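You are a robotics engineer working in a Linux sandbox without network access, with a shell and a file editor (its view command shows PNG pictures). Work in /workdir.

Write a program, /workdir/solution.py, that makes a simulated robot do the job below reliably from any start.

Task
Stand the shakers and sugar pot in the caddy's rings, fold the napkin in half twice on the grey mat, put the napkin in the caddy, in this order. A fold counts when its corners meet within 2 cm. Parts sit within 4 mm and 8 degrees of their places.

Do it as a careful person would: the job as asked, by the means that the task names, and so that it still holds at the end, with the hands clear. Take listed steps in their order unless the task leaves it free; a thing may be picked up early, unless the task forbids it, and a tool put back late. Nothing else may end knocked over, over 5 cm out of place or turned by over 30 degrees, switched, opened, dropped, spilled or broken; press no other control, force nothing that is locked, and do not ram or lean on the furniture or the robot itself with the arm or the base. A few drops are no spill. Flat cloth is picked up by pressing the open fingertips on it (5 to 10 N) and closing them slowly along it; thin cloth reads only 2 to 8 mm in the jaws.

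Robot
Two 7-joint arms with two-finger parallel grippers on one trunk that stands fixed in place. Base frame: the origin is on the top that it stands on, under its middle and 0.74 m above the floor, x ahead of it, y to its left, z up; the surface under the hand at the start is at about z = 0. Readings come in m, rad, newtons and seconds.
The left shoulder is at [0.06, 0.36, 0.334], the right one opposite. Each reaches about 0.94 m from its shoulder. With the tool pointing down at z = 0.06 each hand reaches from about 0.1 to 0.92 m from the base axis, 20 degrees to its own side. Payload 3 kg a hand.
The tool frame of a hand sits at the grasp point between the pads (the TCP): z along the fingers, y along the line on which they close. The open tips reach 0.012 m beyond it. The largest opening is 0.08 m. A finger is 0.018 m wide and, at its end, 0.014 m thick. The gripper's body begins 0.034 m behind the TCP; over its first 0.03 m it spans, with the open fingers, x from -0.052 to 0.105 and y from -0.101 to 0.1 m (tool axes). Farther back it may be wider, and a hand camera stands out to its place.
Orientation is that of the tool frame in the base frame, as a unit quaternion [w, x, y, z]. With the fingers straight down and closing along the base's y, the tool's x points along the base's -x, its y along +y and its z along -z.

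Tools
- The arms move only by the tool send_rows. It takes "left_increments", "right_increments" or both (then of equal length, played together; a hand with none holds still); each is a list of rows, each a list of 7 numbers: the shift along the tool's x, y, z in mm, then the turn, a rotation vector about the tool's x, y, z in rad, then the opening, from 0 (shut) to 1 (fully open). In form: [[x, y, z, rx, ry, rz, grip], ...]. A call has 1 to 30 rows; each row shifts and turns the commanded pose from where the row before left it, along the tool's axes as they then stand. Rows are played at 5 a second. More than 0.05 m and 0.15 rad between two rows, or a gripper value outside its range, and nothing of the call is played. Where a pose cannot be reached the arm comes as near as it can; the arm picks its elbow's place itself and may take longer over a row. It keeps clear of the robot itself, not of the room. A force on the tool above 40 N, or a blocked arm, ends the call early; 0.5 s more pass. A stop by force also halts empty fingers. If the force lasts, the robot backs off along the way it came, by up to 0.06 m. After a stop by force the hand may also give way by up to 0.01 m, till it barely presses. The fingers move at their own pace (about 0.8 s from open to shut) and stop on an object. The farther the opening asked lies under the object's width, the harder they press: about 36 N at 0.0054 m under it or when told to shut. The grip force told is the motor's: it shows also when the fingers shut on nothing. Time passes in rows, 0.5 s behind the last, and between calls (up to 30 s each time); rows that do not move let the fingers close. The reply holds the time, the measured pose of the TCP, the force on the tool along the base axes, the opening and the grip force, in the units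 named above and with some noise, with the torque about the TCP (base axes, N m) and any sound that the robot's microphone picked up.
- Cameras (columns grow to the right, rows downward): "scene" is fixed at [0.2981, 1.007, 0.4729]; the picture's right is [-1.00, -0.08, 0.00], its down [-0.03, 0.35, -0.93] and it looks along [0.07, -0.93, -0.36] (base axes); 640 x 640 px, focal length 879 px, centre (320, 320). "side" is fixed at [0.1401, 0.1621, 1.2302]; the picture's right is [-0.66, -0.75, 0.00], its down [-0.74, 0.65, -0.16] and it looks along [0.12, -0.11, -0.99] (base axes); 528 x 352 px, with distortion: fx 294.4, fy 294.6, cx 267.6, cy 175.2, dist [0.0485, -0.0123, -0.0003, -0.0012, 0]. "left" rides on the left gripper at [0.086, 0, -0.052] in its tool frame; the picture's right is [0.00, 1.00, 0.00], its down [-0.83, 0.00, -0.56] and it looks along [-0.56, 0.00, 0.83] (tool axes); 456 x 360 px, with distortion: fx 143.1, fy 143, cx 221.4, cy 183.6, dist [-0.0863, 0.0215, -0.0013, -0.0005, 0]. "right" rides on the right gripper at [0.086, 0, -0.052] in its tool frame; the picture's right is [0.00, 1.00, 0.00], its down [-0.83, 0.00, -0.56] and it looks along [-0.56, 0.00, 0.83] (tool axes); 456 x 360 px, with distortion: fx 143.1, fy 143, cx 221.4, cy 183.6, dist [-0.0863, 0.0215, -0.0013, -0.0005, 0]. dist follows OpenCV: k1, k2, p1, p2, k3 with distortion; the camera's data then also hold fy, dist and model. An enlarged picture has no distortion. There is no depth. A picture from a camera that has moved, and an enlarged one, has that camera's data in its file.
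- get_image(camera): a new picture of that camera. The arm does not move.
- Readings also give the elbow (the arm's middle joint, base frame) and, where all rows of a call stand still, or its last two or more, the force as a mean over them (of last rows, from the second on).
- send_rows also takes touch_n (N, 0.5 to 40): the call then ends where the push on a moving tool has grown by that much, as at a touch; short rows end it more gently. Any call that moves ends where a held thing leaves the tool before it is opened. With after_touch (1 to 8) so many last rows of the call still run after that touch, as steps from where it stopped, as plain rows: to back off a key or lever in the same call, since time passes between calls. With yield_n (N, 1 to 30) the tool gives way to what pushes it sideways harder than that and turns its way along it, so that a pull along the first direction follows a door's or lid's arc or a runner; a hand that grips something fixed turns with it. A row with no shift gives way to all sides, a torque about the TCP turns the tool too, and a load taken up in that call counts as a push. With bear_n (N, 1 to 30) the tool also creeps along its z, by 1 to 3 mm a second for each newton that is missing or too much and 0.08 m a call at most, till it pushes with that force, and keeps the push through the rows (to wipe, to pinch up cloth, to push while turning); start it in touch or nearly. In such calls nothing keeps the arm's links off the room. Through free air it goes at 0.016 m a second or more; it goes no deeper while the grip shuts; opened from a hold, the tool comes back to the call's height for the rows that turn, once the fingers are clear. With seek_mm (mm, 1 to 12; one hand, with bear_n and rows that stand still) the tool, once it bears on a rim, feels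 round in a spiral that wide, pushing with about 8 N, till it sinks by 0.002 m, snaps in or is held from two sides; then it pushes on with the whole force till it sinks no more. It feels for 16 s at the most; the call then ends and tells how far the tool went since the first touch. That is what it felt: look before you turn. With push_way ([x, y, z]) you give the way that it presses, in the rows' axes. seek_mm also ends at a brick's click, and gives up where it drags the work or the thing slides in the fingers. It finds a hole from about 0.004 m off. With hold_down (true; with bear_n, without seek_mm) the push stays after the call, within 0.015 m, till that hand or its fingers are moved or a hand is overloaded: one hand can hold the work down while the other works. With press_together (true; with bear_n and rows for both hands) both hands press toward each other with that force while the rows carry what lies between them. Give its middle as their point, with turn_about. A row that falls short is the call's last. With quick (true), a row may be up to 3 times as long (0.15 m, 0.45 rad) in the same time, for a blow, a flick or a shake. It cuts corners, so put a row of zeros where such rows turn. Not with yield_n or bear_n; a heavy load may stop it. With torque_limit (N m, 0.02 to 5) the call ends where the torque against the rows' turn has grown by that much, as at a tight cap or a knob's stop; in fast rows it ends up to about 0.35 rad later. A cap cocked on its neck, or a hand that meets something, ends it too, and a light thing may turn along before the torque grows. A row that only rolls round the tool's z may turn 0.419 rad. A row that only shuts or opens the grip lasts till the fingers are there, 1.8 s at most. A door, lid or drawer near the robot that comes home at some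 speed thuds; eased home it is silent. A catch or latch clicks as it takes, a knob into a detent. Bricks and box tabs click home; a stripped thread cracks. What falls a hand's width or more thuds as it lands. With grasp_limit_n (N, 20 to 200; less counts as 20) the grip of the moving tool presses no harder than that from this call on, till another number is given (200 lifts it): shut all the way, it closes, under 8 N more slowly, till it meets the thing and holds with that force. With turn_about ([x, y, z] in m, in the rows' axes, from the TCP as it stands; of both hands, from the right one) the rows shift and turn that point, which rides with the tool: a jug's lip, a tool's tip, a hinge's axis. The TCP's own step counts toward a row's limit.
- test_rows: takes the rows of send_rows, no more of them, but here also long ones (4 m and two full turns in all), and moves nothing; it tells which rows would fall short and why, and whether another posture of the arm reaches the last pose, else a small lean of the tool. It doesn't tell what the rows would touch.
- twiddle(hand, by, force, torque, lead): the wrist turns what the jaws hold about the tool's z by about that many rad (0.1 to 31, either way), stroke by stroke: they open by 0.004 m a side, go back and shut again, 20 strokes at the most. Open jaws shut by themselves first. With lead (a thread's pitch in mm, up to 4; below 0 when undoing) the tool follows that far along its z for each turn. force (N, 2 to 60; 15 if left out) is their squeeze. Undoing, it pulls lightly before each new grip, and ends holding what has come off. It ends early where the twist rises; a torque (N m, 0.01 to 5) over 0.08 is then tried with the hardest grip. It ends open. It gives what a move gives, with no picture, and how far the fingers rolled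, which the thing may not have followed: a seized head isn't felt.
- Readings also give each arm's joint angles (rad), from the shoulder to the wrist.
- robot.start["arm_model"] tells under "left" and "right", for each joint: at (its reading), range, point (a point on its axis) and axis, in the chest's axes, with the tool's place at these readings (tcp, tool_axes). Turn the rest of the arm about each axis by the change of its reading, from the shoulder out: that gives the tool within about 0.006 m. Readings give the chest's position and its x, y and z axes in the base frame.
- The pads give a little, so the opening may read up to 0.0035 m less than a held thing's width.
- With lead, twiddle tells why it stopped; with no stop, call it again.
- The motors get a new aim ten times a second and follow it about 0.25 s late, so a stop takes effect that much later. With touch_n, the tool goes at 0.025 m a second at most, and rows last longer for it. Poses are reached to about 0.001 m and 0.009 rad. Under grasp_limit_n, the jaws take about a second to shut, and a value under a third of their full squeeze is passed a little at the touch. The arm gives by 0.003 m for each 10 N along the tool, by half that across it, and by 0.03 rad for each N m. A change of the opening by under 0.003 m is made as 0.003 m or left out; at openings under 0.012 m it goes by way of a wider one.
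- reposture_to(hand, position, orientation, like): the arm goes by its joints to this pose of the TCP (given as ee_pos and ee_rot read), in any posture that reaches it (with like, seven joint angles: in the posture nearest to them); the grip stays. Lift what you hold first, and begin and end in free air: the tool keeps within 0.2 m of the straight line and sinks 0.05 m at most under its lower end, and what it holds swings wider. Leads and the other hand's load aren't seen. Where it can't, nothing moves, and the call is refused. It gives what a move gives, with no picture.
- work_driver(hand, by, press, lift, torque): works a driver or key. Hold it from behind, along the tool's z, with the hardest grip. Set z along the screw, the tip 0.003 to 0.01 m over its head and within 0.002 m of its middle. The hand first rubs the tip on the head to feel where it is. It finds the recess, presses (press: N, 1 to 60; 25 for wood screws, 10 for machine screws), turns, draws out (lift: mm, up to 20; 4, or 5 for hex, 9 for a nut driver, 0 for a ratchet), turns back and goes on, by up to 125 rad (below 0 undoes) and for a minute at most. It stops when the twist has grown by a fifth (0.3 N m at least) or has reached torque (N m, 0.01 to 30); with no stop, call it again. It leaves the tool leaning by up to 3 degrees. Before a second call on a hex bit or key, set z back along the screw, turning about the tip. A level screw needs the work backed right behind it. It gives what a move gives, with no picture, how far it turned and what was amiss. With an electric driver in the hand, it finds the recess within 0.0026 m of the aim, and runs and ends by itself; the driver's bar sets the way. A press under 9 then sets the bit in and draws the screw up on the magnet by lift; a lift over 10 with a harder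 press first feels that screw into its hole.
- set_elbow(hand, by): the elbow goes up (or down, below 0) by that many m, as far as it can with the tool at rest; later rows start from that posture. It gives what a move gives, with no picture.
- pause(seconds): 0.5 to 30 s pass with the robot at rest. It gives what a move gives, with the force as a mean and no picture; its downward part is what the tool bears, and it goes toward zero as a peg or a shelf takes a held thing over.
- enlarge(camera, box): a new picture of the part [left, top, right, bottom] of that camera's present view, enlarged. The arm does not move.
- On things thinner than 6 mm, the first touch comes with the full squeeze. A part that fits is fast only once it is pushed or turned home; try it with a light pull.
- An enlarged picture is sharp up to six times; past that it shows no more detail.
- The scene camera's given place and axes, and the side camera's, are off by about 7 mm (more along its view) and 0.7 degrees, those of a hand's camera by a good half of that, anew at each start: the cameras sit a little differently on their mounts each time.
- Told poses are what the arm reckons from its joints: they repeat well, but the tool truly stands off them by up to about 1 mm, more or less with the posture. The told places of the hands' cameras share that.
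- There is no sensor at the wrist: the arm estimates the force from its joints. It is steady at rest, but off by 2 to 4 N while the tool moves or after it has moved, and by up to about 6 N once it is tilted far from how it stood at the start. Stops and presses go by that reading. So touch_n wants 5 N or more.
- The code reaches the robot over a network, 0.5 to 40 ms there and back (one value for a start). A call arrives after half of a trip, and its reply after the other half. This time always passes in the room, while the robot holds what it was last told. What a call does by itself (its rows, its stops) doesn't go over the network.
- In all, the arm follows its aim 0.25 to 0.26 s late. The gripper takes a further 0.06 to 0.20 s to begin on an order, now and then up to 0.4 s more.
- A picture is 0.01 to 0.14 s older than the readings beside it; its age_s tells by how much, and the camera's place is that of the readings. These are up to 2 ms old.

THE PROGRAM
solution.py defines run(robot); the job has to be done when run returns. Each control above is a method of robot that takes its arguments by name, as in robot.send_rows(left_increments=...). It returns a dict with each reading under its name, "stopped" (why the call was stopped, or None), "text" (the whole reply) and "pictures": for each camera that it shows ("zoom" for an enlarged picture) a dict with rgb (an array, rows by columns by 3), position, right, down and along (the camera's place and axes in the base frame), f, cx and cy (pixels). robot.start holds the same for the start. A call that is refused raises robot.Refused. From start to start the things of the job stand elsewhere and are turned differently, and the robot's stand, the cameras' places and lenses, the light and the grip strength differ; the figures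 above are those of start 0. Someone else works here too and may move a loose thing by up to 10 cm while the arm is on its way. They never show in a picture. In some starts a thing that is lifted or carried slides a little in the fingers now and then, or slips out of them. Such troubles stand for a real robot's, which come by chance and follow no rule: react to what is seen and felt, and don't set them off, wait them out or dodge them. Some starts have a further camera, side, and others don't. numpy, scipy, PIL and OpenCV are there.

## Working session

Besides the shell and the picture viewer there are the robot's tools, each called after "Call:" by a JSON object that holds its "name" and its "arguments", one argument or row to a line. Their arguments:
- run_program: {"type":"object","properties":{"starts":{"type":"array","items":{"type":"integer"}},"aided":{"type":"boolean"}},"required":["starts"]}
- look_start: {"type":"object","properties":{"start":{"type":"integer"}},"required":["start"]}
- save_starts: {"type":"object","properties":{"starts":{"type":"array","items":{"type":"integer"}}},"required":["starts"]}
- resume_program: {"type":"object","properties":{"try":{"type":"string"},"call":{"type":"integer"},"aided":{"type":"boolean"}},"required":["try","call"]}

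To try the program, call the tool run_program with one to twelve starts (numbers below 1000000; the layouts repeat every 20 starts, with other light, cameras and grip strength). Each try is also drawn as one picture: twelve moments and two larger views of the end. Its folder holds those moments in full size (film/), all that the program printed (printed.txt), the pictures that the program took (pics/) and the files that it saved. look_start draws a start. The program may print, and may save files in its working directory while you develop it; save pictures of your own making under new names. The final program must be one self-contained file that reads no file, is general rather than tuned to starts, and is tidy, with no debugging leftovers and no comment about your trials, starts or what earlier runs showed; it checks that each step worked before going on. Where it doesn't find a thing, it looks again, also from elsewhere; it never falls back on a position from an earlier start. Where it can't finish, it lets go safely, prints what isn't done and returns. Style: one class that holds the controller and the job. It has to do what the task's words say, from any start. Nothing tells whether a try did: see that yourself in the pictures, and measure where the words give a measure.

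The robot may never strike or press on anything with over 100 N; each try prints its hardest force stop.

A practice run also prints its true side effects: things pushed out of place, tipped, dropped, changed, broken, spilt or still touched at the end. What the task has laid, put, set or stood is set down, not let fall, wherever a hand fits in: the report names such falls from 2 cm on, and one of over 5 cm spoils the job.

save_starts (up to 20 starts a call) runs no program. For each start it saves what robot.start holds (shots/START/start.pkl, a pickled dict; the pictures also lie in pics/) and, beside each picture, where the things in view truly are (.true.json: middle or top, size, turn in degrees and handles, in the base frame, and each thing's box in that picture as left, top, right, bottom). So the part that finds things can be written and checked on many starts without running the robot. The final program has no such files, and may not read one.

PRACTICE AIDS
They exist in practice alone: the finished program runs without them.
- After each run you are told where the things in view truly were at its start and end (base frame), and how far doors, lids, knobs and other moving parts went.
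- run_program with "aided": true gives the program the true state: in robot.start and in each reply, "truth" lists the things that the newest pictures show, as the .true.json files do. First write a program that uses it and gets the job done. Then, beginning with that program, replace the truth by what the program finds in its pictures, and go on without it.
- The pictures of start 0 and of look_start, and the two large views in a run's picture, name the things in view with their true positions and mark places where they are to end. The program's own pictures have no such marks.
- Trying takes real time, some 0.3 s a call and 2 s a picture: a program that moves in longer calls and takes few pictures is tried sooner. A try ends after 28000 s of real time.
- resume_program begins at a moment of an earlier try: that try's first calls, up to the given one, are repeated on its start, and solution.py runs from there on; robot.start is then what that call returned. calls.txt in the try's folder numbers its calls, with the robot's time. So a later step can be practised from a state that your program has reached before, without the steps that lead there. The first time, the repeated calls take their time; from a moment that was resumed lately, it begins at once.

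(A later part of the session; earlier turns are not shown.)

```bash
cd /workdir && wc -l src/*.py && cat src/05_const.py && cat src/80_napkin.py
```

```text
   12 src/00_head.py
   67 src/05_const.py
   70 src/10_geom.py
  126 src/20_pics.py
  183 src/30_things.py
  174 src/40_napkin.py
   43 src/45_hand.py
  191 src/60_ctrl.py
  253 src/70_stand.py
  500 src/80_napkin.py
    4 src/90_run.py
 1623 total
OTHER = {"left": "right", "right": "left"}
FULL_OPENING, CLEAR_HEIGHT, STEEP = 0.08, 0.15, 0.9
WRIST_MIDDLE, WRIST_RANGE = {"left": -0.785, "right": 0.785}, 2.7
SURVEY_POSES = (("right", (0.27, 0.24), (0.09, -0.28)), ("right", (0.27, 0.24), (0.05, -0.08)),
                ("left", (0.27, 0.24), (0.15, 0.23)), ("right", (0.3, -0.15), (0.12, -0.15)),
                ("left", (0.45, 0.2), (0.0, 0.12)), ("right", (0.4, -0.15), (0.03, 0.15)))

# The caddy's shape in its own frame: origin in the tray's middle, rings toward -x.
TRAY_HALF, TRAY_WALL, CADDY_FLOOR, CADDY_TOP = 0.1155, 0.004, 0.005, 0.026
RING_WALL = 0.0027
RINGS = (("shaker", (-0.147, -0.0777), 0.019), ("sugar pot", (-0.147, 0.0), 0.026),
         ("shaker", (-0.147, 0.0777), 0.019))

# Outline and rims (radius, height) of each thing, and where its colour speaks for or against it (the same, weight).
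THINGS = {
    "shaker": {"radius": 0.017, "hold": 0.049, "rims": ((0.0158, 0.0555),),
               "outline": ((0.0165, 0.0), (0.017, 0.05), (0.0158, 0.0655), (0.012, 0.07), (0.007, 0.073)),
               "bands": ((0.017, 0.036, 0.33), (0.017, 0.041, 0.33), (0.017, 0.046, 0.33), (0.047, 0.036, -1.0),
                         (0.008, 0.065, -1.0))},
    "sugar pot": {"radius": 0.024, "hold": 0.046, "rims": ((0.022, 0.049), (0.022, 0.053)),
                  "outline": ((0.0235, 0.0), (0.024, 0.045), (0.022, 0.053)),
                  "bands": ((0.024, 0.012, 0.3), (0.024, 0.03, 0.4), (0.024, 0.039, -0.5), (0.024, 0.046, 0.7),
                            (0.054, 0.016, -1.0), (0.008, 0.065, -1.0))},
}
THING_TOP = 0.073
# Where, from a ring's middle, a thing is lowered until it goes in.
FEELING_ROUND = [radius * np.array([np.cos(angle), np.sin(angle)]) for radius, count in ((0, 1), (0.003, 6), (0.0057, 10))
                 for angle in np.arange(count) * 2 * np.pi / count]
ANY_YAW = (None, *np.arange(24) * np.pi / 12)
Thing = namedtuple("Thing", "kind place yaw floor")
Corner = namedtuple("Corner", "point inward merit index")
NAPKIN = 0.335
# A grip: where the inner fingertip stands, the level direction from the outer tip to it, the direction along the edge
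# away from the corner, how far that place is from the edge (flap) and from the corner (margin), and the tips' gap.
Grip = namedtuple("Grip", "place inward along rotation flap margin gap")
MARGIN, FLAP, RUN_UP, STROKE = 0.02, 0.035, 0.021, 0.074
SLIDE_MARGIN, FOLD_MARGIN, DOUBLE_MARGINS, DOUBLE_FLAP = 0.025, 0.04, (0.022, 0.033), 0.044
SPINE_FLAP, SPINE_SHIFT = 0.047, 0.025
# The tool's height with its fingertips on the bare mat.
TIP_HEIGHT, TIP_THICKNESS = 0.012, 0.014
# To pinch so many layers: how much lower the tool aims, and how much higher the inner fingertip is than the outer.
PINCHES = {1: (0.0015, 0.0008), 2: (0.0014, 0.002), 4: (0.003, 0.0008)}
# A layer of the cloth, lying loose and under a fingertip.
LAYER, SQUASHED = 0.002, 0.0008
# For each fold, the arc on which the held edge comes down: how far short of its place, and how high.
LANDINGS = (((0.115, 0.1), (0.085, 0.07), (0.058, 0.043), (0.036, 0.026), (0.026, 0.022), (0.016, 0.019),
             (0.007, 0.015), (0.001, 0.01)),
            ((0.07, 0.112), (0.046, 0.082), (0.028, 0.047), (0.019, 0.026), (0.016, 0.022), (0.008, 0.019),
             (0.004, 0.015), (0.001, 0.01)))
# The way of the held edge before the second fold: how far back from the farthest place, and how high.
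RAISING = ((0.0, 0.19), (0.02, 0.125), (0.04, 0.115))
# For each fold, how much farther and inward the hands go, for the cloth that the pinch and the fold take up.
ALLOWANCES = ({"left": (0.02, -0.0105), "right": (0.011, 0.0065)}, {"left": (0.011, 0.003), "right": (0.008, -0.003)})
PACES = (0.015, 0.008)
# How much of the lower half's sliding, early in the second fold, the hands follow.
FOLLOW = 0.7
# To drape the hanging napkin: how far back from the lane's end the hands are, how high, how far they lean apart,
# and what part of a sideways drift is still to come.
DRAPE = ((0.15, 0.37, 0.45, 0.5), (0.0, 0.37, 0.5, 1.0), (0.0, 0.35, 0.5, 1.0), (0.03, 0.315, 0.5, 1.0),
         (0.11, 0.27, 0.35, 0.2), (0.22, 0.16, 0.1, 0.0))
# The drifts that are tried in turn, each with the part of its length that the free edge must have after it.
DRIFTS = ((0.06, 0.96), (0.085, 0.96), (0.0, 0.96), (0.085, 0.91))
REHEARSE = False  #D
# The way of the folded napkin's closed edge into the tray: how far short of its place, and how high.
TRAIL = 0.045
OVER_RIM = ((0.17, 0.075), (0.06, 0.075), (0.03, 0.055), (0.003, 0.025), (0.0, 0.012), (0.0, CADDY_FLOOR + 0.004))
ROUNDS = 12

    # ------------------------------------------------------------ handling cloth

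    def on_mat(self, ahead, from_left):
        """The place on the mat that lies so far ahead of its middle and so far in from its left edge."""
        return in_frame(self.mat, (ahead, self.mat[4] / 2 - from_left))

    def lane(self, far, ahead):
        """A place for the napkin's middle line, far in from the mat's left edge and at least so far from the trunk."""
        return self.on_mat(max(0.02, ahead - self.mat[0]), far)

    def lane_end(self):
        """How far in from the mat's left edge both hands can go together."""
        return min(0.315, self.on_mat(0.0, 0.0)[1] - self.shoulder["right"][1] - 0.03)

    def cloth_in(self, view, z):
        return outline_of(view, hide_caddy(view, cloth_mask(view), self.caddy), z)

    def see_napkin(self):
        """The outline of the whole napkin, from above."""
        self.park("left")
        centres = [self.on_mat(-0.1, -0.1), self.on_mat(0.02, 0.2), self.caddy[:2], self.on_mat(-0.05, -0.25),
                   self.on_mat(0.02, 0.38)]
        for centre in centres if self.napkin is None else [self.napkin] + centres:
            for half in (0.27, 0.33):
                stand = np.clip(centre, self.on_mat(-0.03, 0.33), [self.on_mat(0.1, 0.0)[0], self.caddy[1]])
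                view = self.look_from_above("right", centre, half, stand - centre + [0.05, 0.0], top=0.02)
                z = LAYER * 2 ** self.folds
                outline = self.cloth_in(view, z)
                if outline is None or area_of(outline) < 0.08 * NAPKIN ** 2:
                    break
                pixels, centre = project(view, at(outline, z)), outline.mean(0)
                if pixels.min() > 3 and np.all(pixels.max(0) < np.array(view["rgb"].shape[1::-1]) - 4):
                    self.napkin = centre
                    trueK(self, "seen%d" % self.folds, False)  #D
                    return outline
        raise RuntimeError("the napkin wasn't found")

    def edge_grip(self, hand, corner, way, backs, pitches=(0.0, 0.25, -0.2), margin=MARGIN):
        """A grip beside a corner, on the edge that leaves it anticlockwise (way 1) or clockwise (-1); None if none.

        The back of the hand faces along that edge (back 1) or the other way (-1).
        """
        along, inward = turned(corner.inward, -way * np.pi / 4), turned(corner.inward, way * np.pi / 4)
        if corner.point[1] < self.on_mat(0.0, self.mat[4] - 0.04)[1]:
            return None
        for pitch, run_up, back in product(pitches, (RUN_UP, 0.014, 0.008), backs):
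            grip = Grip(corner.point + margin * along + FLAP * inward, inward, along,
                        pointing_down(heading(back * along), pitch), FLAP, margin, FLAP + run_up)
            position, rotation, opening = astride(grip, z=0.004)
            points = position + rotation.apply(hand_points(opening))
            own, other = (length(position[:2] - self.shoulder[side][:2]) for side in (hand, OTHER[hand]))
            if (own > 0.37 and other > 0.26 and self.reaches(hand, position, rotation)
                    and clearance(points, self.posts(None), self.fence()) > 0.003):
                return grip
        return None

    def way_to(self, hand, grip):
        """Poses from where the hand is to above a grip; the turning is done a little short of it."""
        position, rotation, opening = astride(grip, z=0.07)
        return [(*pose, opening) for pose in self.route(hand, self.pose(hand), (position - [0.015, 0.0, 0.0], rotation),
                                                        CLEAR_HEIGHT)]

    def approach(self, grips):
        """Ways to above some grips, taken together or one hand first, after which the arms can pinch; None if none."""
        for waiting in (None, *grips) if len(grips) > 1 else (None,):
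            wait = [(None,)] * (3 if waiting else 0)
            ways = {hand: wait + self.way_to(hand, grip) if hand == waiting else self.way_to(hand, grip) + wait
                    for hand, grip in grips.items()}
            if self.feasible({hand: ways[hand] + [astride(grip), (at(grip.place, 0.12),)]
                              for hand, grip in grips.items()}):
                return ways
        return None

    def hover(self, grips):
        self.move(self.approach(grips) or {hand: self.way_to(hand, grip) for hand, grip in grips.items()})

    def aim(self, grips, layers):
        """Hover over grips and fit them to the napkin's edges as the hands see them from there."""
        self.hover(grips)
        aimed = {}
        for hand, grip in grips.items():
            view = self.look(hand, shifted(grip, -grip.flap / 2).place, 0.03 + max(grip.flap, grip.margin))
            z = LAYER * (1 + layers) / 2
            side = edge_offset(view, shifted(grip, -0.008, -grip.margin).place, -grip.along, z)
            inside = max(0.0, 0.012 - grip.margin - (side or 0.0))
            front = edge_offset(view, shifted(grip, -grip.flap, inside).place, -grip.inward, z)
            print("aim", hand, front, side)  #D
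            if front is None or (side is None and grip.margin < FOLD_MARGIN):
                raise RuntimeError("the napkin isn't where it was")
            outside = (view["eye"][:2] - grip.place) @ grip.along < 0
            aimed[hand] = shifted(grip, -front, -(side or 0.0) * outside)
        trueK(self, "aimed", False); print("w aim", *[(shifted(g, -g.flap, -g.margin).place * 1000).round() for g in aimed.values()])  #D
        return aimed

    def pinch(self, grips, layers=1):
        """Pick up the cloth from above some grips; a hand that misses it tries again farther in."""
        for hand in grips:
            self.bend_wrist(hand)
        for deeper in (0.0, 0.012):
            missing = {hand: shifted(grip, deeper)._replace(flap=grip.flap + deeper, gap=grip.gap + deeper)
                       for hand, grip in grips.items() if not self.holds_cloth(hand)}
            if missing:
                self.close_on(missing, layers)
                grips = {**grips, **missing}
        self.held = list(grips)
        self.check_hold()
        return grips

    def bend_wrist(self, hand):
        """Swing the elbow out if the wrist is nearly straight: like that the arm can't tell how hard it presses."""
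        if abs(self.reading[hand + "_joint angles"][5]) < 0.3:
            self.reading = self.robot.set_elbow(hand=hand, by=-0.05)

    def close_on(self, grips, layers):
        """Press the open fingertips down and bring the outer one slowly to the inner one."""
        down, left = [(1.0, z) for z in (0.04, 0.03, 0.02, 0.008, 0.003, 0.0, 0.0, 0.0)], 1.0
        rows = round(max(grip.gap for grip in grips.values()) / 0.0045)
        for _ in range(3):
            closing = [(part, 0.0) for part in np.linspace(left, 0, 2 + int(rows * left))[1:]]
            if self.attempt(self.move, {hand: [astride(grip, layers, *station) for station in down + closing]
                                        for hand, grip in grips.items()}, grasp_limit_n=200):
                break
            down, left = [], min(1.0, max(self.width(hand) / grip.gap for hand, grip in grips.items()))
        print("press", [(self.position(hand)[2], self.reading[hand + "_ft_force"][2], self.reading[hand + "_joint angles"][5]) for hand in grips])  #D
        self.opening.update(dict.fromkeys(grips, 0.0))
        self.attempt(self.move, {hand: [(self.position(hand) + z * UP,) for z in (0.006, 0.014)] for hand in grips})
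        print("w pinch", [self.width(hand) for hand in grips]); print("tcp", [self.position(h).tolist() for h in HANDS])  #D

    def holds_cloth(self, hand):
        return self.opening[hand] == 0 and self.width(hand) > 0.0006

    def check_hold(self):
        if not all(self.holds_cloth(hand) for hand in self.held):
            raise RuntimeError("the napkin isn't in the fingers")

    def carry(self, grips, stations, step=0.015):
        """Take the hands through stations, each the arguments of a waypoint relative to their grips."""
        self.move({hand: [waypoint(grip, *station) for station in stations] for hand, grip in grips.items()}, step)
        self.check_hold()

    def drop_edge(self, grips, layers):
        """Set the held edge down at the grips, on top of some layers, let it go, smooth it and lift the hands."""
        floor = LAYER * layers
        self.carry(grips, ((0.0, floor + 0.007), (0.0, floor + 0.002)))
        trueK(self, "laid")  #D
        self.held = []
        self.carry(grips, [(0.005, floor + 0.002, 0.01), *[(0.011, floor + 0.003, 0.026)] * 2,
                           (0.011, floor + 0.035, 0.026)], 0.02)
        self.smooth({hand: shifted(grip, grip.flap) for hand, grip in grips.items()}, layers)
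        self.lift_hands(grips)
        for hand, grip in sorted(grips.items(), reverse=True):
            if grip.margin > 0.03:
                self.smooth_corner(hand, grip, layers)

    def smooth_corner(self, hand, grip, layers):
        """Stroke out the corner beside the place of a grip."""
        outward = unit(grip.inward - grip.along)
        yaw = yaw_of(grip.rotation) + wrap(heading(outward) - heading(grip.inward))
        corner = grip._replace(place=shifted(grip, grip.flap, -grip.margin).place, inward=outward,
                               rotation=pointing_down(yaw))
        if hand == "left":
            self.park("right")
        above = waypoint(corner, -STROKE, 0.08)
        self.move({hand: [(at(above[0], 0.14), corner.rotation), above]})
        self.bend_wrist(hand)
        self.smooth({hand: corner}, layers)
        self.lift_hands([hand])

    def smooth(self, grips, layers):
        """Pin the cloth with one fingertip, a stroke short of the grips, and stroke it out to them with the other."""
        down = [(-STROKE, LAYER * layers + z, 0.0) for z in (0.035, 0.035, 0.02, 0.008, 0.003)]
        stroke = [(opening / 2 - STROKE, SQUASHED * layers + 0.00025, opening, 0.0055)
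                  for opening in (0.0, *np.linspace(0.0, FULL_OPENING, 12), FULL_OPENING)]
        self.attempt(self.carry, grips, down + stroke, 0.02)
< truncated lines 256-321 >
... next((pair[1:] for pair in pairs if self.approach(pair[-1])), None)

    def stretch(self, grips):
        """Press the shut fingertips on two corners and draw them apart, which opens pleats between them."""
        grips = {hand: shifted(grip, 0.012 - grip.flap, 0.008 - grip.margin) for hand, grip in grips.items()}
        slack = NAPKIN - 0.01 - length(grips["right"].place - grips["left"].place)
        pressed = SQUASHED - 0.001
        self.hover(grips)
        self.move({hand: [waypoint(grip, 0.0, z) for z in (0.05, 0.05, 0.04, 0.02, 0.008, 0.003, pressed, pressed)]
                   + [waypoint(shifted(grip, -0.4 * part * slack, -part * share * slack), 0.0, pressed)
                      for part in np.linspace(0, 1, 9)]
                   for (hand, grip), share in zip(grips.items(), (0.3, 0.7))})
        self.lift_hands(grips)

    def swing(self, stations, *arguments, **options):
        """Take both hands through stations: their middle, height, span from left to right hand, and lean apart."""
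        def pose(side, middle, z, span, lean):
            if lean is None:
                return at(middle + side * span / 2, z), None
            pitch = lean * (side < 0) * np.interp(middle[1] - self.shoulder["right"][1], (0.07, 0.22), (0.8, 0.0))
            pitch += side * np.interp(length(span), (0.21, 0.29), (0.22, 0.0))
            return (at(middle + side * span / 2, z),
                    leaning(pointing_down(heading(span), pitch), lean * (0.85 - 0.15 * side), -side * left_of(span)))

        self.move({hand: [pose(side, *station) for station in stations] for hand, side in zip(HANDS, (-1, 1))},
                  *arguments, **options)
        self.check_hold()

    def span(self):
        return (self.position("right") - self.position("left"))[:2]

    def as_held(self, grips):
        """Grips of a long edge, moved to where the upright hands now hold it."""
        along = unit(self.span())
        return {hand: grip._replace(place=self.position(hand)[:2], inward=-left_of(along), along=way * along,
                                    rotation=self.rotation(hand)) for (hand, grip), way in zip(grips.items(), (1, -1))}

    def hang(self, grips):
        """Lift the napkin by two pinched corners and pull it taut over the mat's left edge. Returns the hands' span."""
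        across, start = direction(self.mat[2]), self.lane(0.02, 0.412)
        span, full = grips["right"].place - grips["left"].place, NAPKIN - sum(grip.margin for grip in grips.values())
        middle, width = grips["left"].place + span / 2, min(length(span), full - 0.009) - 0.003
        aside = middle + [0.0, max(0.0, start[1] - 0.07 - grips["left"].place[1])]
        self.swing([(middle, max(0.05, self.position("left")[2]), span, None), (aside, 0.17, span, 0.15),
                    ((aside + start) / 2, 0.28, width * unit(unit(span) + across), 0.4),
                    (start, 0.37, width * across, 0.4)], 0.035)
        for _ in range(2):
            if length(self.span()) < full - 0.008:
                self.swing([(start, 0.37, (full + 0.016) * across, None)], touch_n=5)
        print("w span", self.span(), [self.reading[hand + "_ft_force"] for hand in HANDS])  #D
        return (length(self.span()) - 0.004) * across

    def lay_out(self, grips, span):
        """Lay the hanging napkin out over the mat from left to right, and let go."""
        end, ahead = self.lane_end() + 0.02, 0.29 + length(span) / 2
        self.swing([(self.lane(far, ahead), z, span, lean) for far, z, lean in
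                    ((0.0, 0.35, 0.35), (0.03, 0.315, 0.35), (0.11, 0.27, 0.35), (0.24, 0.12, 0.15),
                     (end - 0.025, 0.05, 0.0))], 0.03)
        self.napkin = self.lane(0.2, ahead)
        grips = {hand: shifted(grip, 0.025) for hand, grip in self.as_held(grips).items()}
        self.tried = [shifted(grip, grip.flap, -grip.margin).place for grip in grips.values()]
        self.drop_edge(grips, 1)

    # ------------------------------------------------------------ folding

    def corners_near(self, expected, reach, half):
        """The ends of the napkin's free edge, each as the hand on its side sees it; None for one that doesn't lie well."""
        along, found = unit(expected[1] - expected[0]), []
        for hand, place, side in zip(HANDS, expected, (-1, 1)):
            outline = self.cloth_in(self.look(hand, place, half), 0.007)
            corners = [corner for corner in ([] if outline is None else corners_of(outline))
                       if length(corner.point - place) < reach and corner.inward @ (left_of(along) - side * along) > 1.0]
            print("w free", hand, (place * 1000).round(), [((c.point * 1000).round(), round(c.merit, 2)) for c in corners])  #D
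            best = max(corners, key=lambda corner: corner.merit, default=None)
            found.append(best if best and best.merit > 0.2 else None)
        trueK(self, "mid", False)  #D
        return found

    def fold_over(self, grips, drift, least):
        """Trail the napkin toward the mat's left edge by the held edge and lay that on the free one.

        With a drift it is hung out first, and comes down so far sideways, which unrolls a corner that is tucked under.
        Returns False, with the edge still held, if the free edge has less than a part of its length.
        """
        far = self.lane_end()
        if drift is None:
            span = length(self.span()) * direction(self.mat[2])
            stations = [((self.position("left") + self.position("right"))[:2] / 2, 0.06, self.span(), None)]
        else:
            span = self.hang(grips)
            trueK(self, "hung")  #D
            drift = min(drift, self.fence() - 0.655)
            stations = [(self.lane(far - back, 0.405) + part * drift * unit(span), z, span, lean)
                        for back, z, lean, part in DRAPE]
        self.swing(stations + [(self.lane(far - back, 0.39), z, span, 0.0)
                               for back, z in ((0.27, 0.125), (0.305, 0.125), (0.26, 0.125), (0.235, 0.12))], 0.025)
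        middle = self.lane(far - 0.06, 0.39)
        free = self.corners_near([middle + side * unit(span) * NAPKIN / 2 for side in (-1, 1)], 0.07, 0.11)
        if not all(free) or length(free[1].point - free[0].point) < least * NAPKIN:
            return False
        target = [corner.point for corner in free]
        if length(target[1] - target[0]) < 0.96 * NAPKIN:
            worse = int(free[1].merit < free[0].merit)
            target[worse] = target[1 - worse] + 0.99 * NAPKIN * unit(target[worse] - target[1 - worse])
        self.napkin = np.mean(target, 0) + NAPKIN / 4 * left_of(unit(span))
        self.lay_edge(over_edge(self.as_held(grips), target))
        return True

    def fold_once(self, outline):
        """Bring the napkin a stage nearer to its first fold: onto the mat, spread out, or folded."""
        corners = corners_of(outline)
        share = area_of(outline) / NAPKIN ** 2
        flat = is_flat(corners, share)
        print("open", round(share, 2), flat, [((c.point * 1000).round().astype(int).tolist(), round(c.merit, 2)) for c in corners])  #D
        pair = self.corner_pair(corners, len(outline), share > 0.75) if share > 0.33 else None
        if pair is None:
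            return self.slide_across(corners)
        points, grips = pair
        self.stretched = not self.stretched and share > 0.6 and length(points[1] - points[0]) < NAPKIN - 0.025
        if self.stretched:
            return self.stretch(grips)
        self.tried += points
        if share > 0.75 and grips["left"].inward[1] < -0.8:
            keep(self)  #D
            grips = self.pinch(self.aim(grips, 1))
            trueK(self, "held")  #D
            if any(self.fold_over(self.as_held(grips) if retry else grips, *way)
                   for retry, way in enumerate(((None, 0.96),) * flat + DRIFTS)):
                return
            grips = self.as_held(grips)
        else:
            self.hover(grips)
            grips = self.pinch(grips)
        self.lay_out(grips, self.hang(grips))

    def crease(self, corners):
        """Press the middle of the first fold flat, where the second will cross it."""
        grip = far_edge_grips(corners)["left"]
        middle = np.array([(corners[1, 0] - corners[0, 0]) / 2 + corners[3, 0], corners[2:, 1].mean()])
        grip = grip._replace(place=middle + 0.005 * grip.along, rotation=pointing_down(heading(grip.along), -0.1))
        self.park("right")
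        self.travel("left", *waypoint(grip, 0.0, 0.06))
        self.bend_wrist("left")
        self.carry({"left": grip}, [(0.0, z) for z in (0.06, 0.04, 0.028, 0.02, 0.012, 0.006, 0.003, *[0.001] * 3)], 0.02)
        self.lift_hands(["left"])
        self.creased = True

    def fold_again(self, corners):
        """Fold the far end of the halved napkin onto its near end, after drawing that away from the trunk.

        If the cloth is so stiff that it pushes its near end away, it is bent over once and raised anew.
        """
        grips = self.pinch(back_to_back(self.aim(far_edge_grips(corners), 2)), 2)
        for h in HANDS: self.look(h, grips[h].place, 0.06)  #D
        trueK(self, "held", False)  #D
        right = grips["right"]
        top = right.place[0] - min(self.fence() - 0.11, 0.6)
        expected = corners[0] - ((corners[0] - right.place) @ right.inward - top - 0.2) * right.inward
        self.carry(grips, [(0.0, 0.02)], 0.01)
        for tries_left in (2, 1, 0):
            self.carry(grips, [(top + ahead, z) for ahead, z in RAISING], 0.01)
            corner = self.near_corner(right, expected, 0.07)
            trueK(self, "mid", False)  #D
            if corner is None:
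                raise RuntimeError("the near end of the napkin doesn't lie well")
            self.napkin = corner + NAPKIN / 4 * (right.along - right.inward)
            over = moved(grips, corner - shifted(right, right.flap, -right.margin).place)
            self.land(over, LANDINGS[1][:1])
            again = self.near_corner(right, corner, 0.035)
            trueK(self, "ld", False); print("w slid", None if again is None else ((again - corner) * 1000).round(1))  #D
            slid = np.zeros(2) if again is None else again - corner
            if REHEARSE and tries_left == 2: self.land(moved(over, slid), LANDINGS[1][1:3]); continue  #D
            if length(slid) < 0.012 or not tries_left:
                return self.lay_edge(moved(over, FOLLOW * slid))
            self.land(moved(over, slid), LANDINGS[1][1:3])

    def near_corner(self, grip, expected, reach):
        """The near right corner of the halved napkin, seen past the right hand's grip; None if it isn't within reach."""
        outline = self.cloth_in(self.look("right", expected, 0.04 + reach), 0.005)
        corner = None if outline is None else corner_toward(outline, grip.inward - grip.along)
        return None if corner is None or length(corner - expected) > reach else corner

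    def put_in_caddy(self, corners):
        """Pinch all layers at the napkin's closed edge and trail it low over the tray's wall."""
        self.park("right")
        self.hover({"left": spine_grip(corners)})
        view = self.look("left", corners.mean(0), 0.13)
        outline = self.cloth_in(view, 4 * LAYER)
        print("aim4", None if outline is None else ((quadrangle(outline) - corners) * 1000).round().tolist())  #D
        if outline is None or length(quadrangle(outline)[2:].mean(0) - corners[2:].mean(0)) > 0.02:
            raise RuntimeError("the napkin isn't where it was")
        grip = self.pinch({"left": spine_grip(corners)}, 4)["left"]
        self.look("left", grip.place, 0.09)  #D
        trueK(self, "held", False)  #D
        end = grip._replace(place=in_frame(self.caddy, (0.016, 0.098 - grip.flap)),
                            inward=-left_of(direction(self.caddy[2])), rotation=pointing_down(self.caddy[2]))
        before = waypoint(end, 0.241, TRAIL)
        self.move({"left": [waypoint(grip, -0.01, 0.025), (at((grip.place + before[0][:2]) / 2, TRAIL),), before]}, 0.012)
        self.check_hold()
        self.napkin = self.caddy[:2]
        self.carry({"left": end}, OVER_RIM, 0.01)
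        trueK(self, "laid")  #D
        self.undo_pinch(end, CADDY_FLOOR)

    def undo_pinch(self, grip, floor):
        """Let go of the folded napkin by the reverse of the stroke that gathered it."""
        self.held, wide = [], grip.flap - 0.003
        self.attempt(self.carry, {"left": grip}, [(-part * wide / 2, floor + 4 * SQUASHED - 0.002, part * wide)
                                                  for part in (0.0, *np.linspace(0, 1, 12), 1.0)])
        self.move({"left": [(self.position("left") + z * UP,) for z in (0.01, 0.03, 0.1)]}, 0.02)

    def in_caddy(self, outline):
        """Whether an outline is that of the folded napkin, lying within the tray's walls."""
        box = bounding_box(outline)
        reach = np.abs(turned(outline - self.caddy[:2], -self.caddy[2])).max()
        print("tray", box, reach, area_of(outline) / NAPKIN ** 2)  #D
        return reach < TRAY_HALF + 0.003 and area_of(outline) > max(0.14 * NAPKIN ** 2, 0.75 * box[3] * box[4])

    def release_cloth(self):
        """After a trouble: bring down what is still held of the napkin, let it go and take the hands away."""
        holding, self.held = [hand for hand in HANDS if self.holds_cloth(hand) and hand in self.held], []
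        if holding:
            self.attempt(self.move, {hand: [(at(self.position(hand), 0.04),)] for hand in holding}, touch_n=12)
            self.attempt(self.set_opening, dict.fromkeys(holding, 0.03))
        low = [hand for hand in HANDS if self.position(hand)[2] < CLEAR_HEIGHT - 0.01]
        if low:
            self.attempt(self.lift_hands, low)
        self.park_both()

    def serve_napkin(self):
        for _ in range(ROUNDS):
            try:
                outline = self.see_napkin()
                if self.folds == 2 and self.in_caddy(outline):
                    return
                if self.folds: is_folded(outline, self.folds)  #D
                keep(self)  #D
                if self.folds == 0:
                    self.fold_once(outline)
                elif not self.creased:
                    self.crease(quadrangle(outline))
                elif self.folds == 1:
                    self.fold_again(quadrangle(outline))
                else:
                    self.put_in_caddy(quadrangle(outline))
            except (RuntimeError, self.robot.Refused) as trouble:
                print(f"Trouble: {trouble}")
                self.release_cloth()
        raise RuntimeError("the napkin isn't folded and in the caddy")

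    # ------------------------------------------------------------ the job

    def do(self):
        try:
            self.find_workplace()
            self.stand_things()
            self.serve_napkin()
        except (RuntimeError, self.robot.Refused) as trouble:
            print(f"Not done: {trouble}")
        self.park_both()
```

```bash
cd /workdir && cat src/90_run.py && cat mkfinal.sh && cat mk.sh && cat e.py
```

```text
def run(robot):
    CaddyJob(robot).do()
cd /workdir; cat src/[0-9]*.py | grep -v '#D$' > final.py; cp final.py solution.py; python3 -m pyflakes solution.py; wc -l solution.py; awk 'length>120{print FILENAME": "FNR}' solution.py
cd /workdir; cat src/[0-8]*.py dev.py e.py > solution.py; python3 -c "import ast;ast.parse(open('solution.py').read())"; python3 -m pyflakes solution.py 2>/dev/null | grep -v "imported but\|redefinition" | head
@guarded
def run(robot):
    global REHEARSE
    job = begin(robot); REHEARSE = V = layout(job) % 2; print('VAR', V)
    skip_things(job); job.serve_napkin()
```

```bash
cd /workdir && sed -n 183,260p src/80_napkin.py; ls; ls tries 2>/dev/null | tail -5
```

```text
    def lay_edge(self, grips):
        """Make the next fold: bring the held edge down on the free one, and leave it there."""
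        print("w at", *[(shifted(g, g.flap, -g.margin).place * 1000).round() for g in grips.values()])  #D
        grips = self.land(grips, LANDINGS[self.folds])
        self.folds += 1
        self.drop_edge(grips, 2 ** self.folds)

    def lift_hands(self, hands):
        """Lift hands from the cloth; the left one backs out from under the right arm as it rises."""
        ways = {"left": ((0.0, 0.0, 0.035), (0.0, 0.02, 0.06), (0.0, 0.13, 0.17)),
                "right": ((0.0, 0.0, 0.035), (0.0, 0.0, 0.08), (-0.02, 0.0, 0.2))}
        self.move({hand: [(at(self.position(hand)[:2] + (x, y), max(z, self.position(hand)[2])),)
                          for x, y, z in ways[hand]] for hand in hands})

    # ------------------------------------------------------------ spreading the napkin

    def novelty(self, point):
        return -0.35 * sum(length(point - place) < 0.04 for place in self.tried)

    def slide_across(self, corners):
        """Press the shut fingertips on a corner and slide the napkin by it to the other side of the mat."""
        beside = self.napkin[1] > self.on_mat(0.0, 0.0)[1]
        goals = [self.on_mat(0.535 - self.mat[0], 0.4), self.on_mat(-0.04, 0.42), self.on_mat(0.1, 0.1), self.on_mat(-0.08, 0.08)]
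        goal = max(goals, key=lambda place: length(place - self.napkin))
        for corner in sorted(corners, key=lambda c: c.inward @ unit(goal - c.point) - c.merit - self.novelty(c.point)):
            for hand, way in ((hand, way) for hand in HANDS[::-1] for way in ((-1,) if beside else (-1, 1))):
                grip = self.edge_grip(hand, corner, way, (1, -1), margin=SLIDE_MARGIN)
                if grip and self.reaches(hand, at(goal, 0.02), grip.rotation):
                    self.tried.append(corner.point)
                    self.park(OTHER[hand])
                    self.hover({hand: grip})
                    self.bend_wrist(hand)
                    grip = shifted(grip, -0.015)
                    self.carry({hand: grip}, [(0.0, z) for z in (0.06, 0.06, 0.04, 0.02, 0.008, 0.003, 0.0005, 0.0005)], 0.045)
                    way = [grip.place + (goal - grip.place) * [part ** 2, part] for part in np.linspace(0.2, 1, 5)]
                    self.move({hand: [waypoint(grip._replace(place=place), 0.0, 0.0005) for place in way]}, 0.02)
                    self.napkin, self.tried = goal - 0.2 * unit(goal - grip.place), []
                    self.lift_hands([hand])
                    return
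        raise RuntimeError("no corner of the napkin can be reached")

    def corner_pair(self, corners, rim, flat):
        """The two corners likeliest to be neighbours, and grips for both hands at them; None if there are none."""
        pairs = []
        for first in corners:
            for second in corners:
                span = length(second.point - first.point)
                way = 1 if (second.index - first.index) % rim < rim / 2 else -1
                if 0.21 < span < NAPKIN + 0.035 and unit(second.point - first.point) @ unit([1.0, -1.0]) > -0.35:
                    margin = FOLD_MARGIN if flat else MARGIN
                    apart = np.interp(span - 2 * margin, (0.194, 0.254), (0.2, 0.0))
                    grips = {"left": self.edge_grip("left", first, way, (1,), (-apart, 0.0, 0.25), margin),
                             "right": self.edge_grip("right", second, -way, (-1,), (apart, 0.25, -0.2), margin)}
                    merit = sum(corner.merit + self.novelty(corner.point) * (not flat) for corner in (first, second))
                    if all(grips.values()):
                        pairs.append((merit + 3 * min(span, NAPKIN) + (second.point - first.point)[0] / span,
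                                      [first.point, second.point], grips))
        pairs.sort(key=lambda pair: -pair[0])
        return next((pair[1:] for pair in pairs if self.approach(pair[-1])), None)

    def stretch(self, grips):
        """Press the shut fingertips on two corners and draw them apart, which opens pleats between them."""
        grips = {hand: shifted(grip, 0.012 - grip.flap, 0.008 - grip.margin) for hand, grip in grips.items()}
        slack = NAPKIN - 0.01 - length(grips["right"].place - grips["left"].place)
        pressed = SQUASHED - 0.001
        self.hover(grips)
        self.move({hand: [waypoint(grip, 0.0, z) for z in (0.05, 0.05, 0.04, 0.02, 0.008, 0.003, pressed, pressed)]
                   + [waypoint(shifted(grip, -0.4 * part * slack, -part * share * slack), 0.0, pressed)
                      for part in np.linspace(0, 1, 9)]
                   for (hand, grip), share in zip(grips.items(), (0.3, 0.7))})
        self.lift_hands(grips)

    def swing(self, stations, *arguments, **options):
        """Take both hands through stations: their middle, height, span from left to right hand, and lean apart."""
        def pose(side, middle, z, span, lean):
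            if lean is None:
                return at(middle + side * span / 2, z), None
            pitch = lean * (side < 0) * np.interp(middle[1] - self.shoulder["right"][1], (0.07, 0.22), (0.8, 0.0))
base.py
cl.py
dev.py
e.py
e106.py
e109.py
e110.py
ed.py
f1.py
f2.py
f3.py
final.py
k4.py
k5.py
k6.py
k7.py
k8.py
kin.py
kl.sh
ks.py
lg.sh
lib.py
m1.py
m2.py
mk.sh
mkfinal.sh
mont.py
mounts018.pkl
nv.py
nv2.py
ortho.py
ov.py
pics
pk.py
pv.py
q1.py
q2.py
q3.py
q4.py
runs
rv.py
s1.py
s10.py
s11.py
s12.py
s13.py
s14.py
s15.py
s16.py
s17.py
s18.py
s19.py
s2.py
s20.py
s21.py
s22.py
s23.py
s24.py
s25.py
s26.py
s27.py
s28.py
s29.py
s3.py
s4.py
s5.py
s6.py
s7.py
s8.py
s9.py
shots
sn.py
solution.py
src
st.py
start0
sv.py
t.py
t_cal.py
tb.sh
v
```

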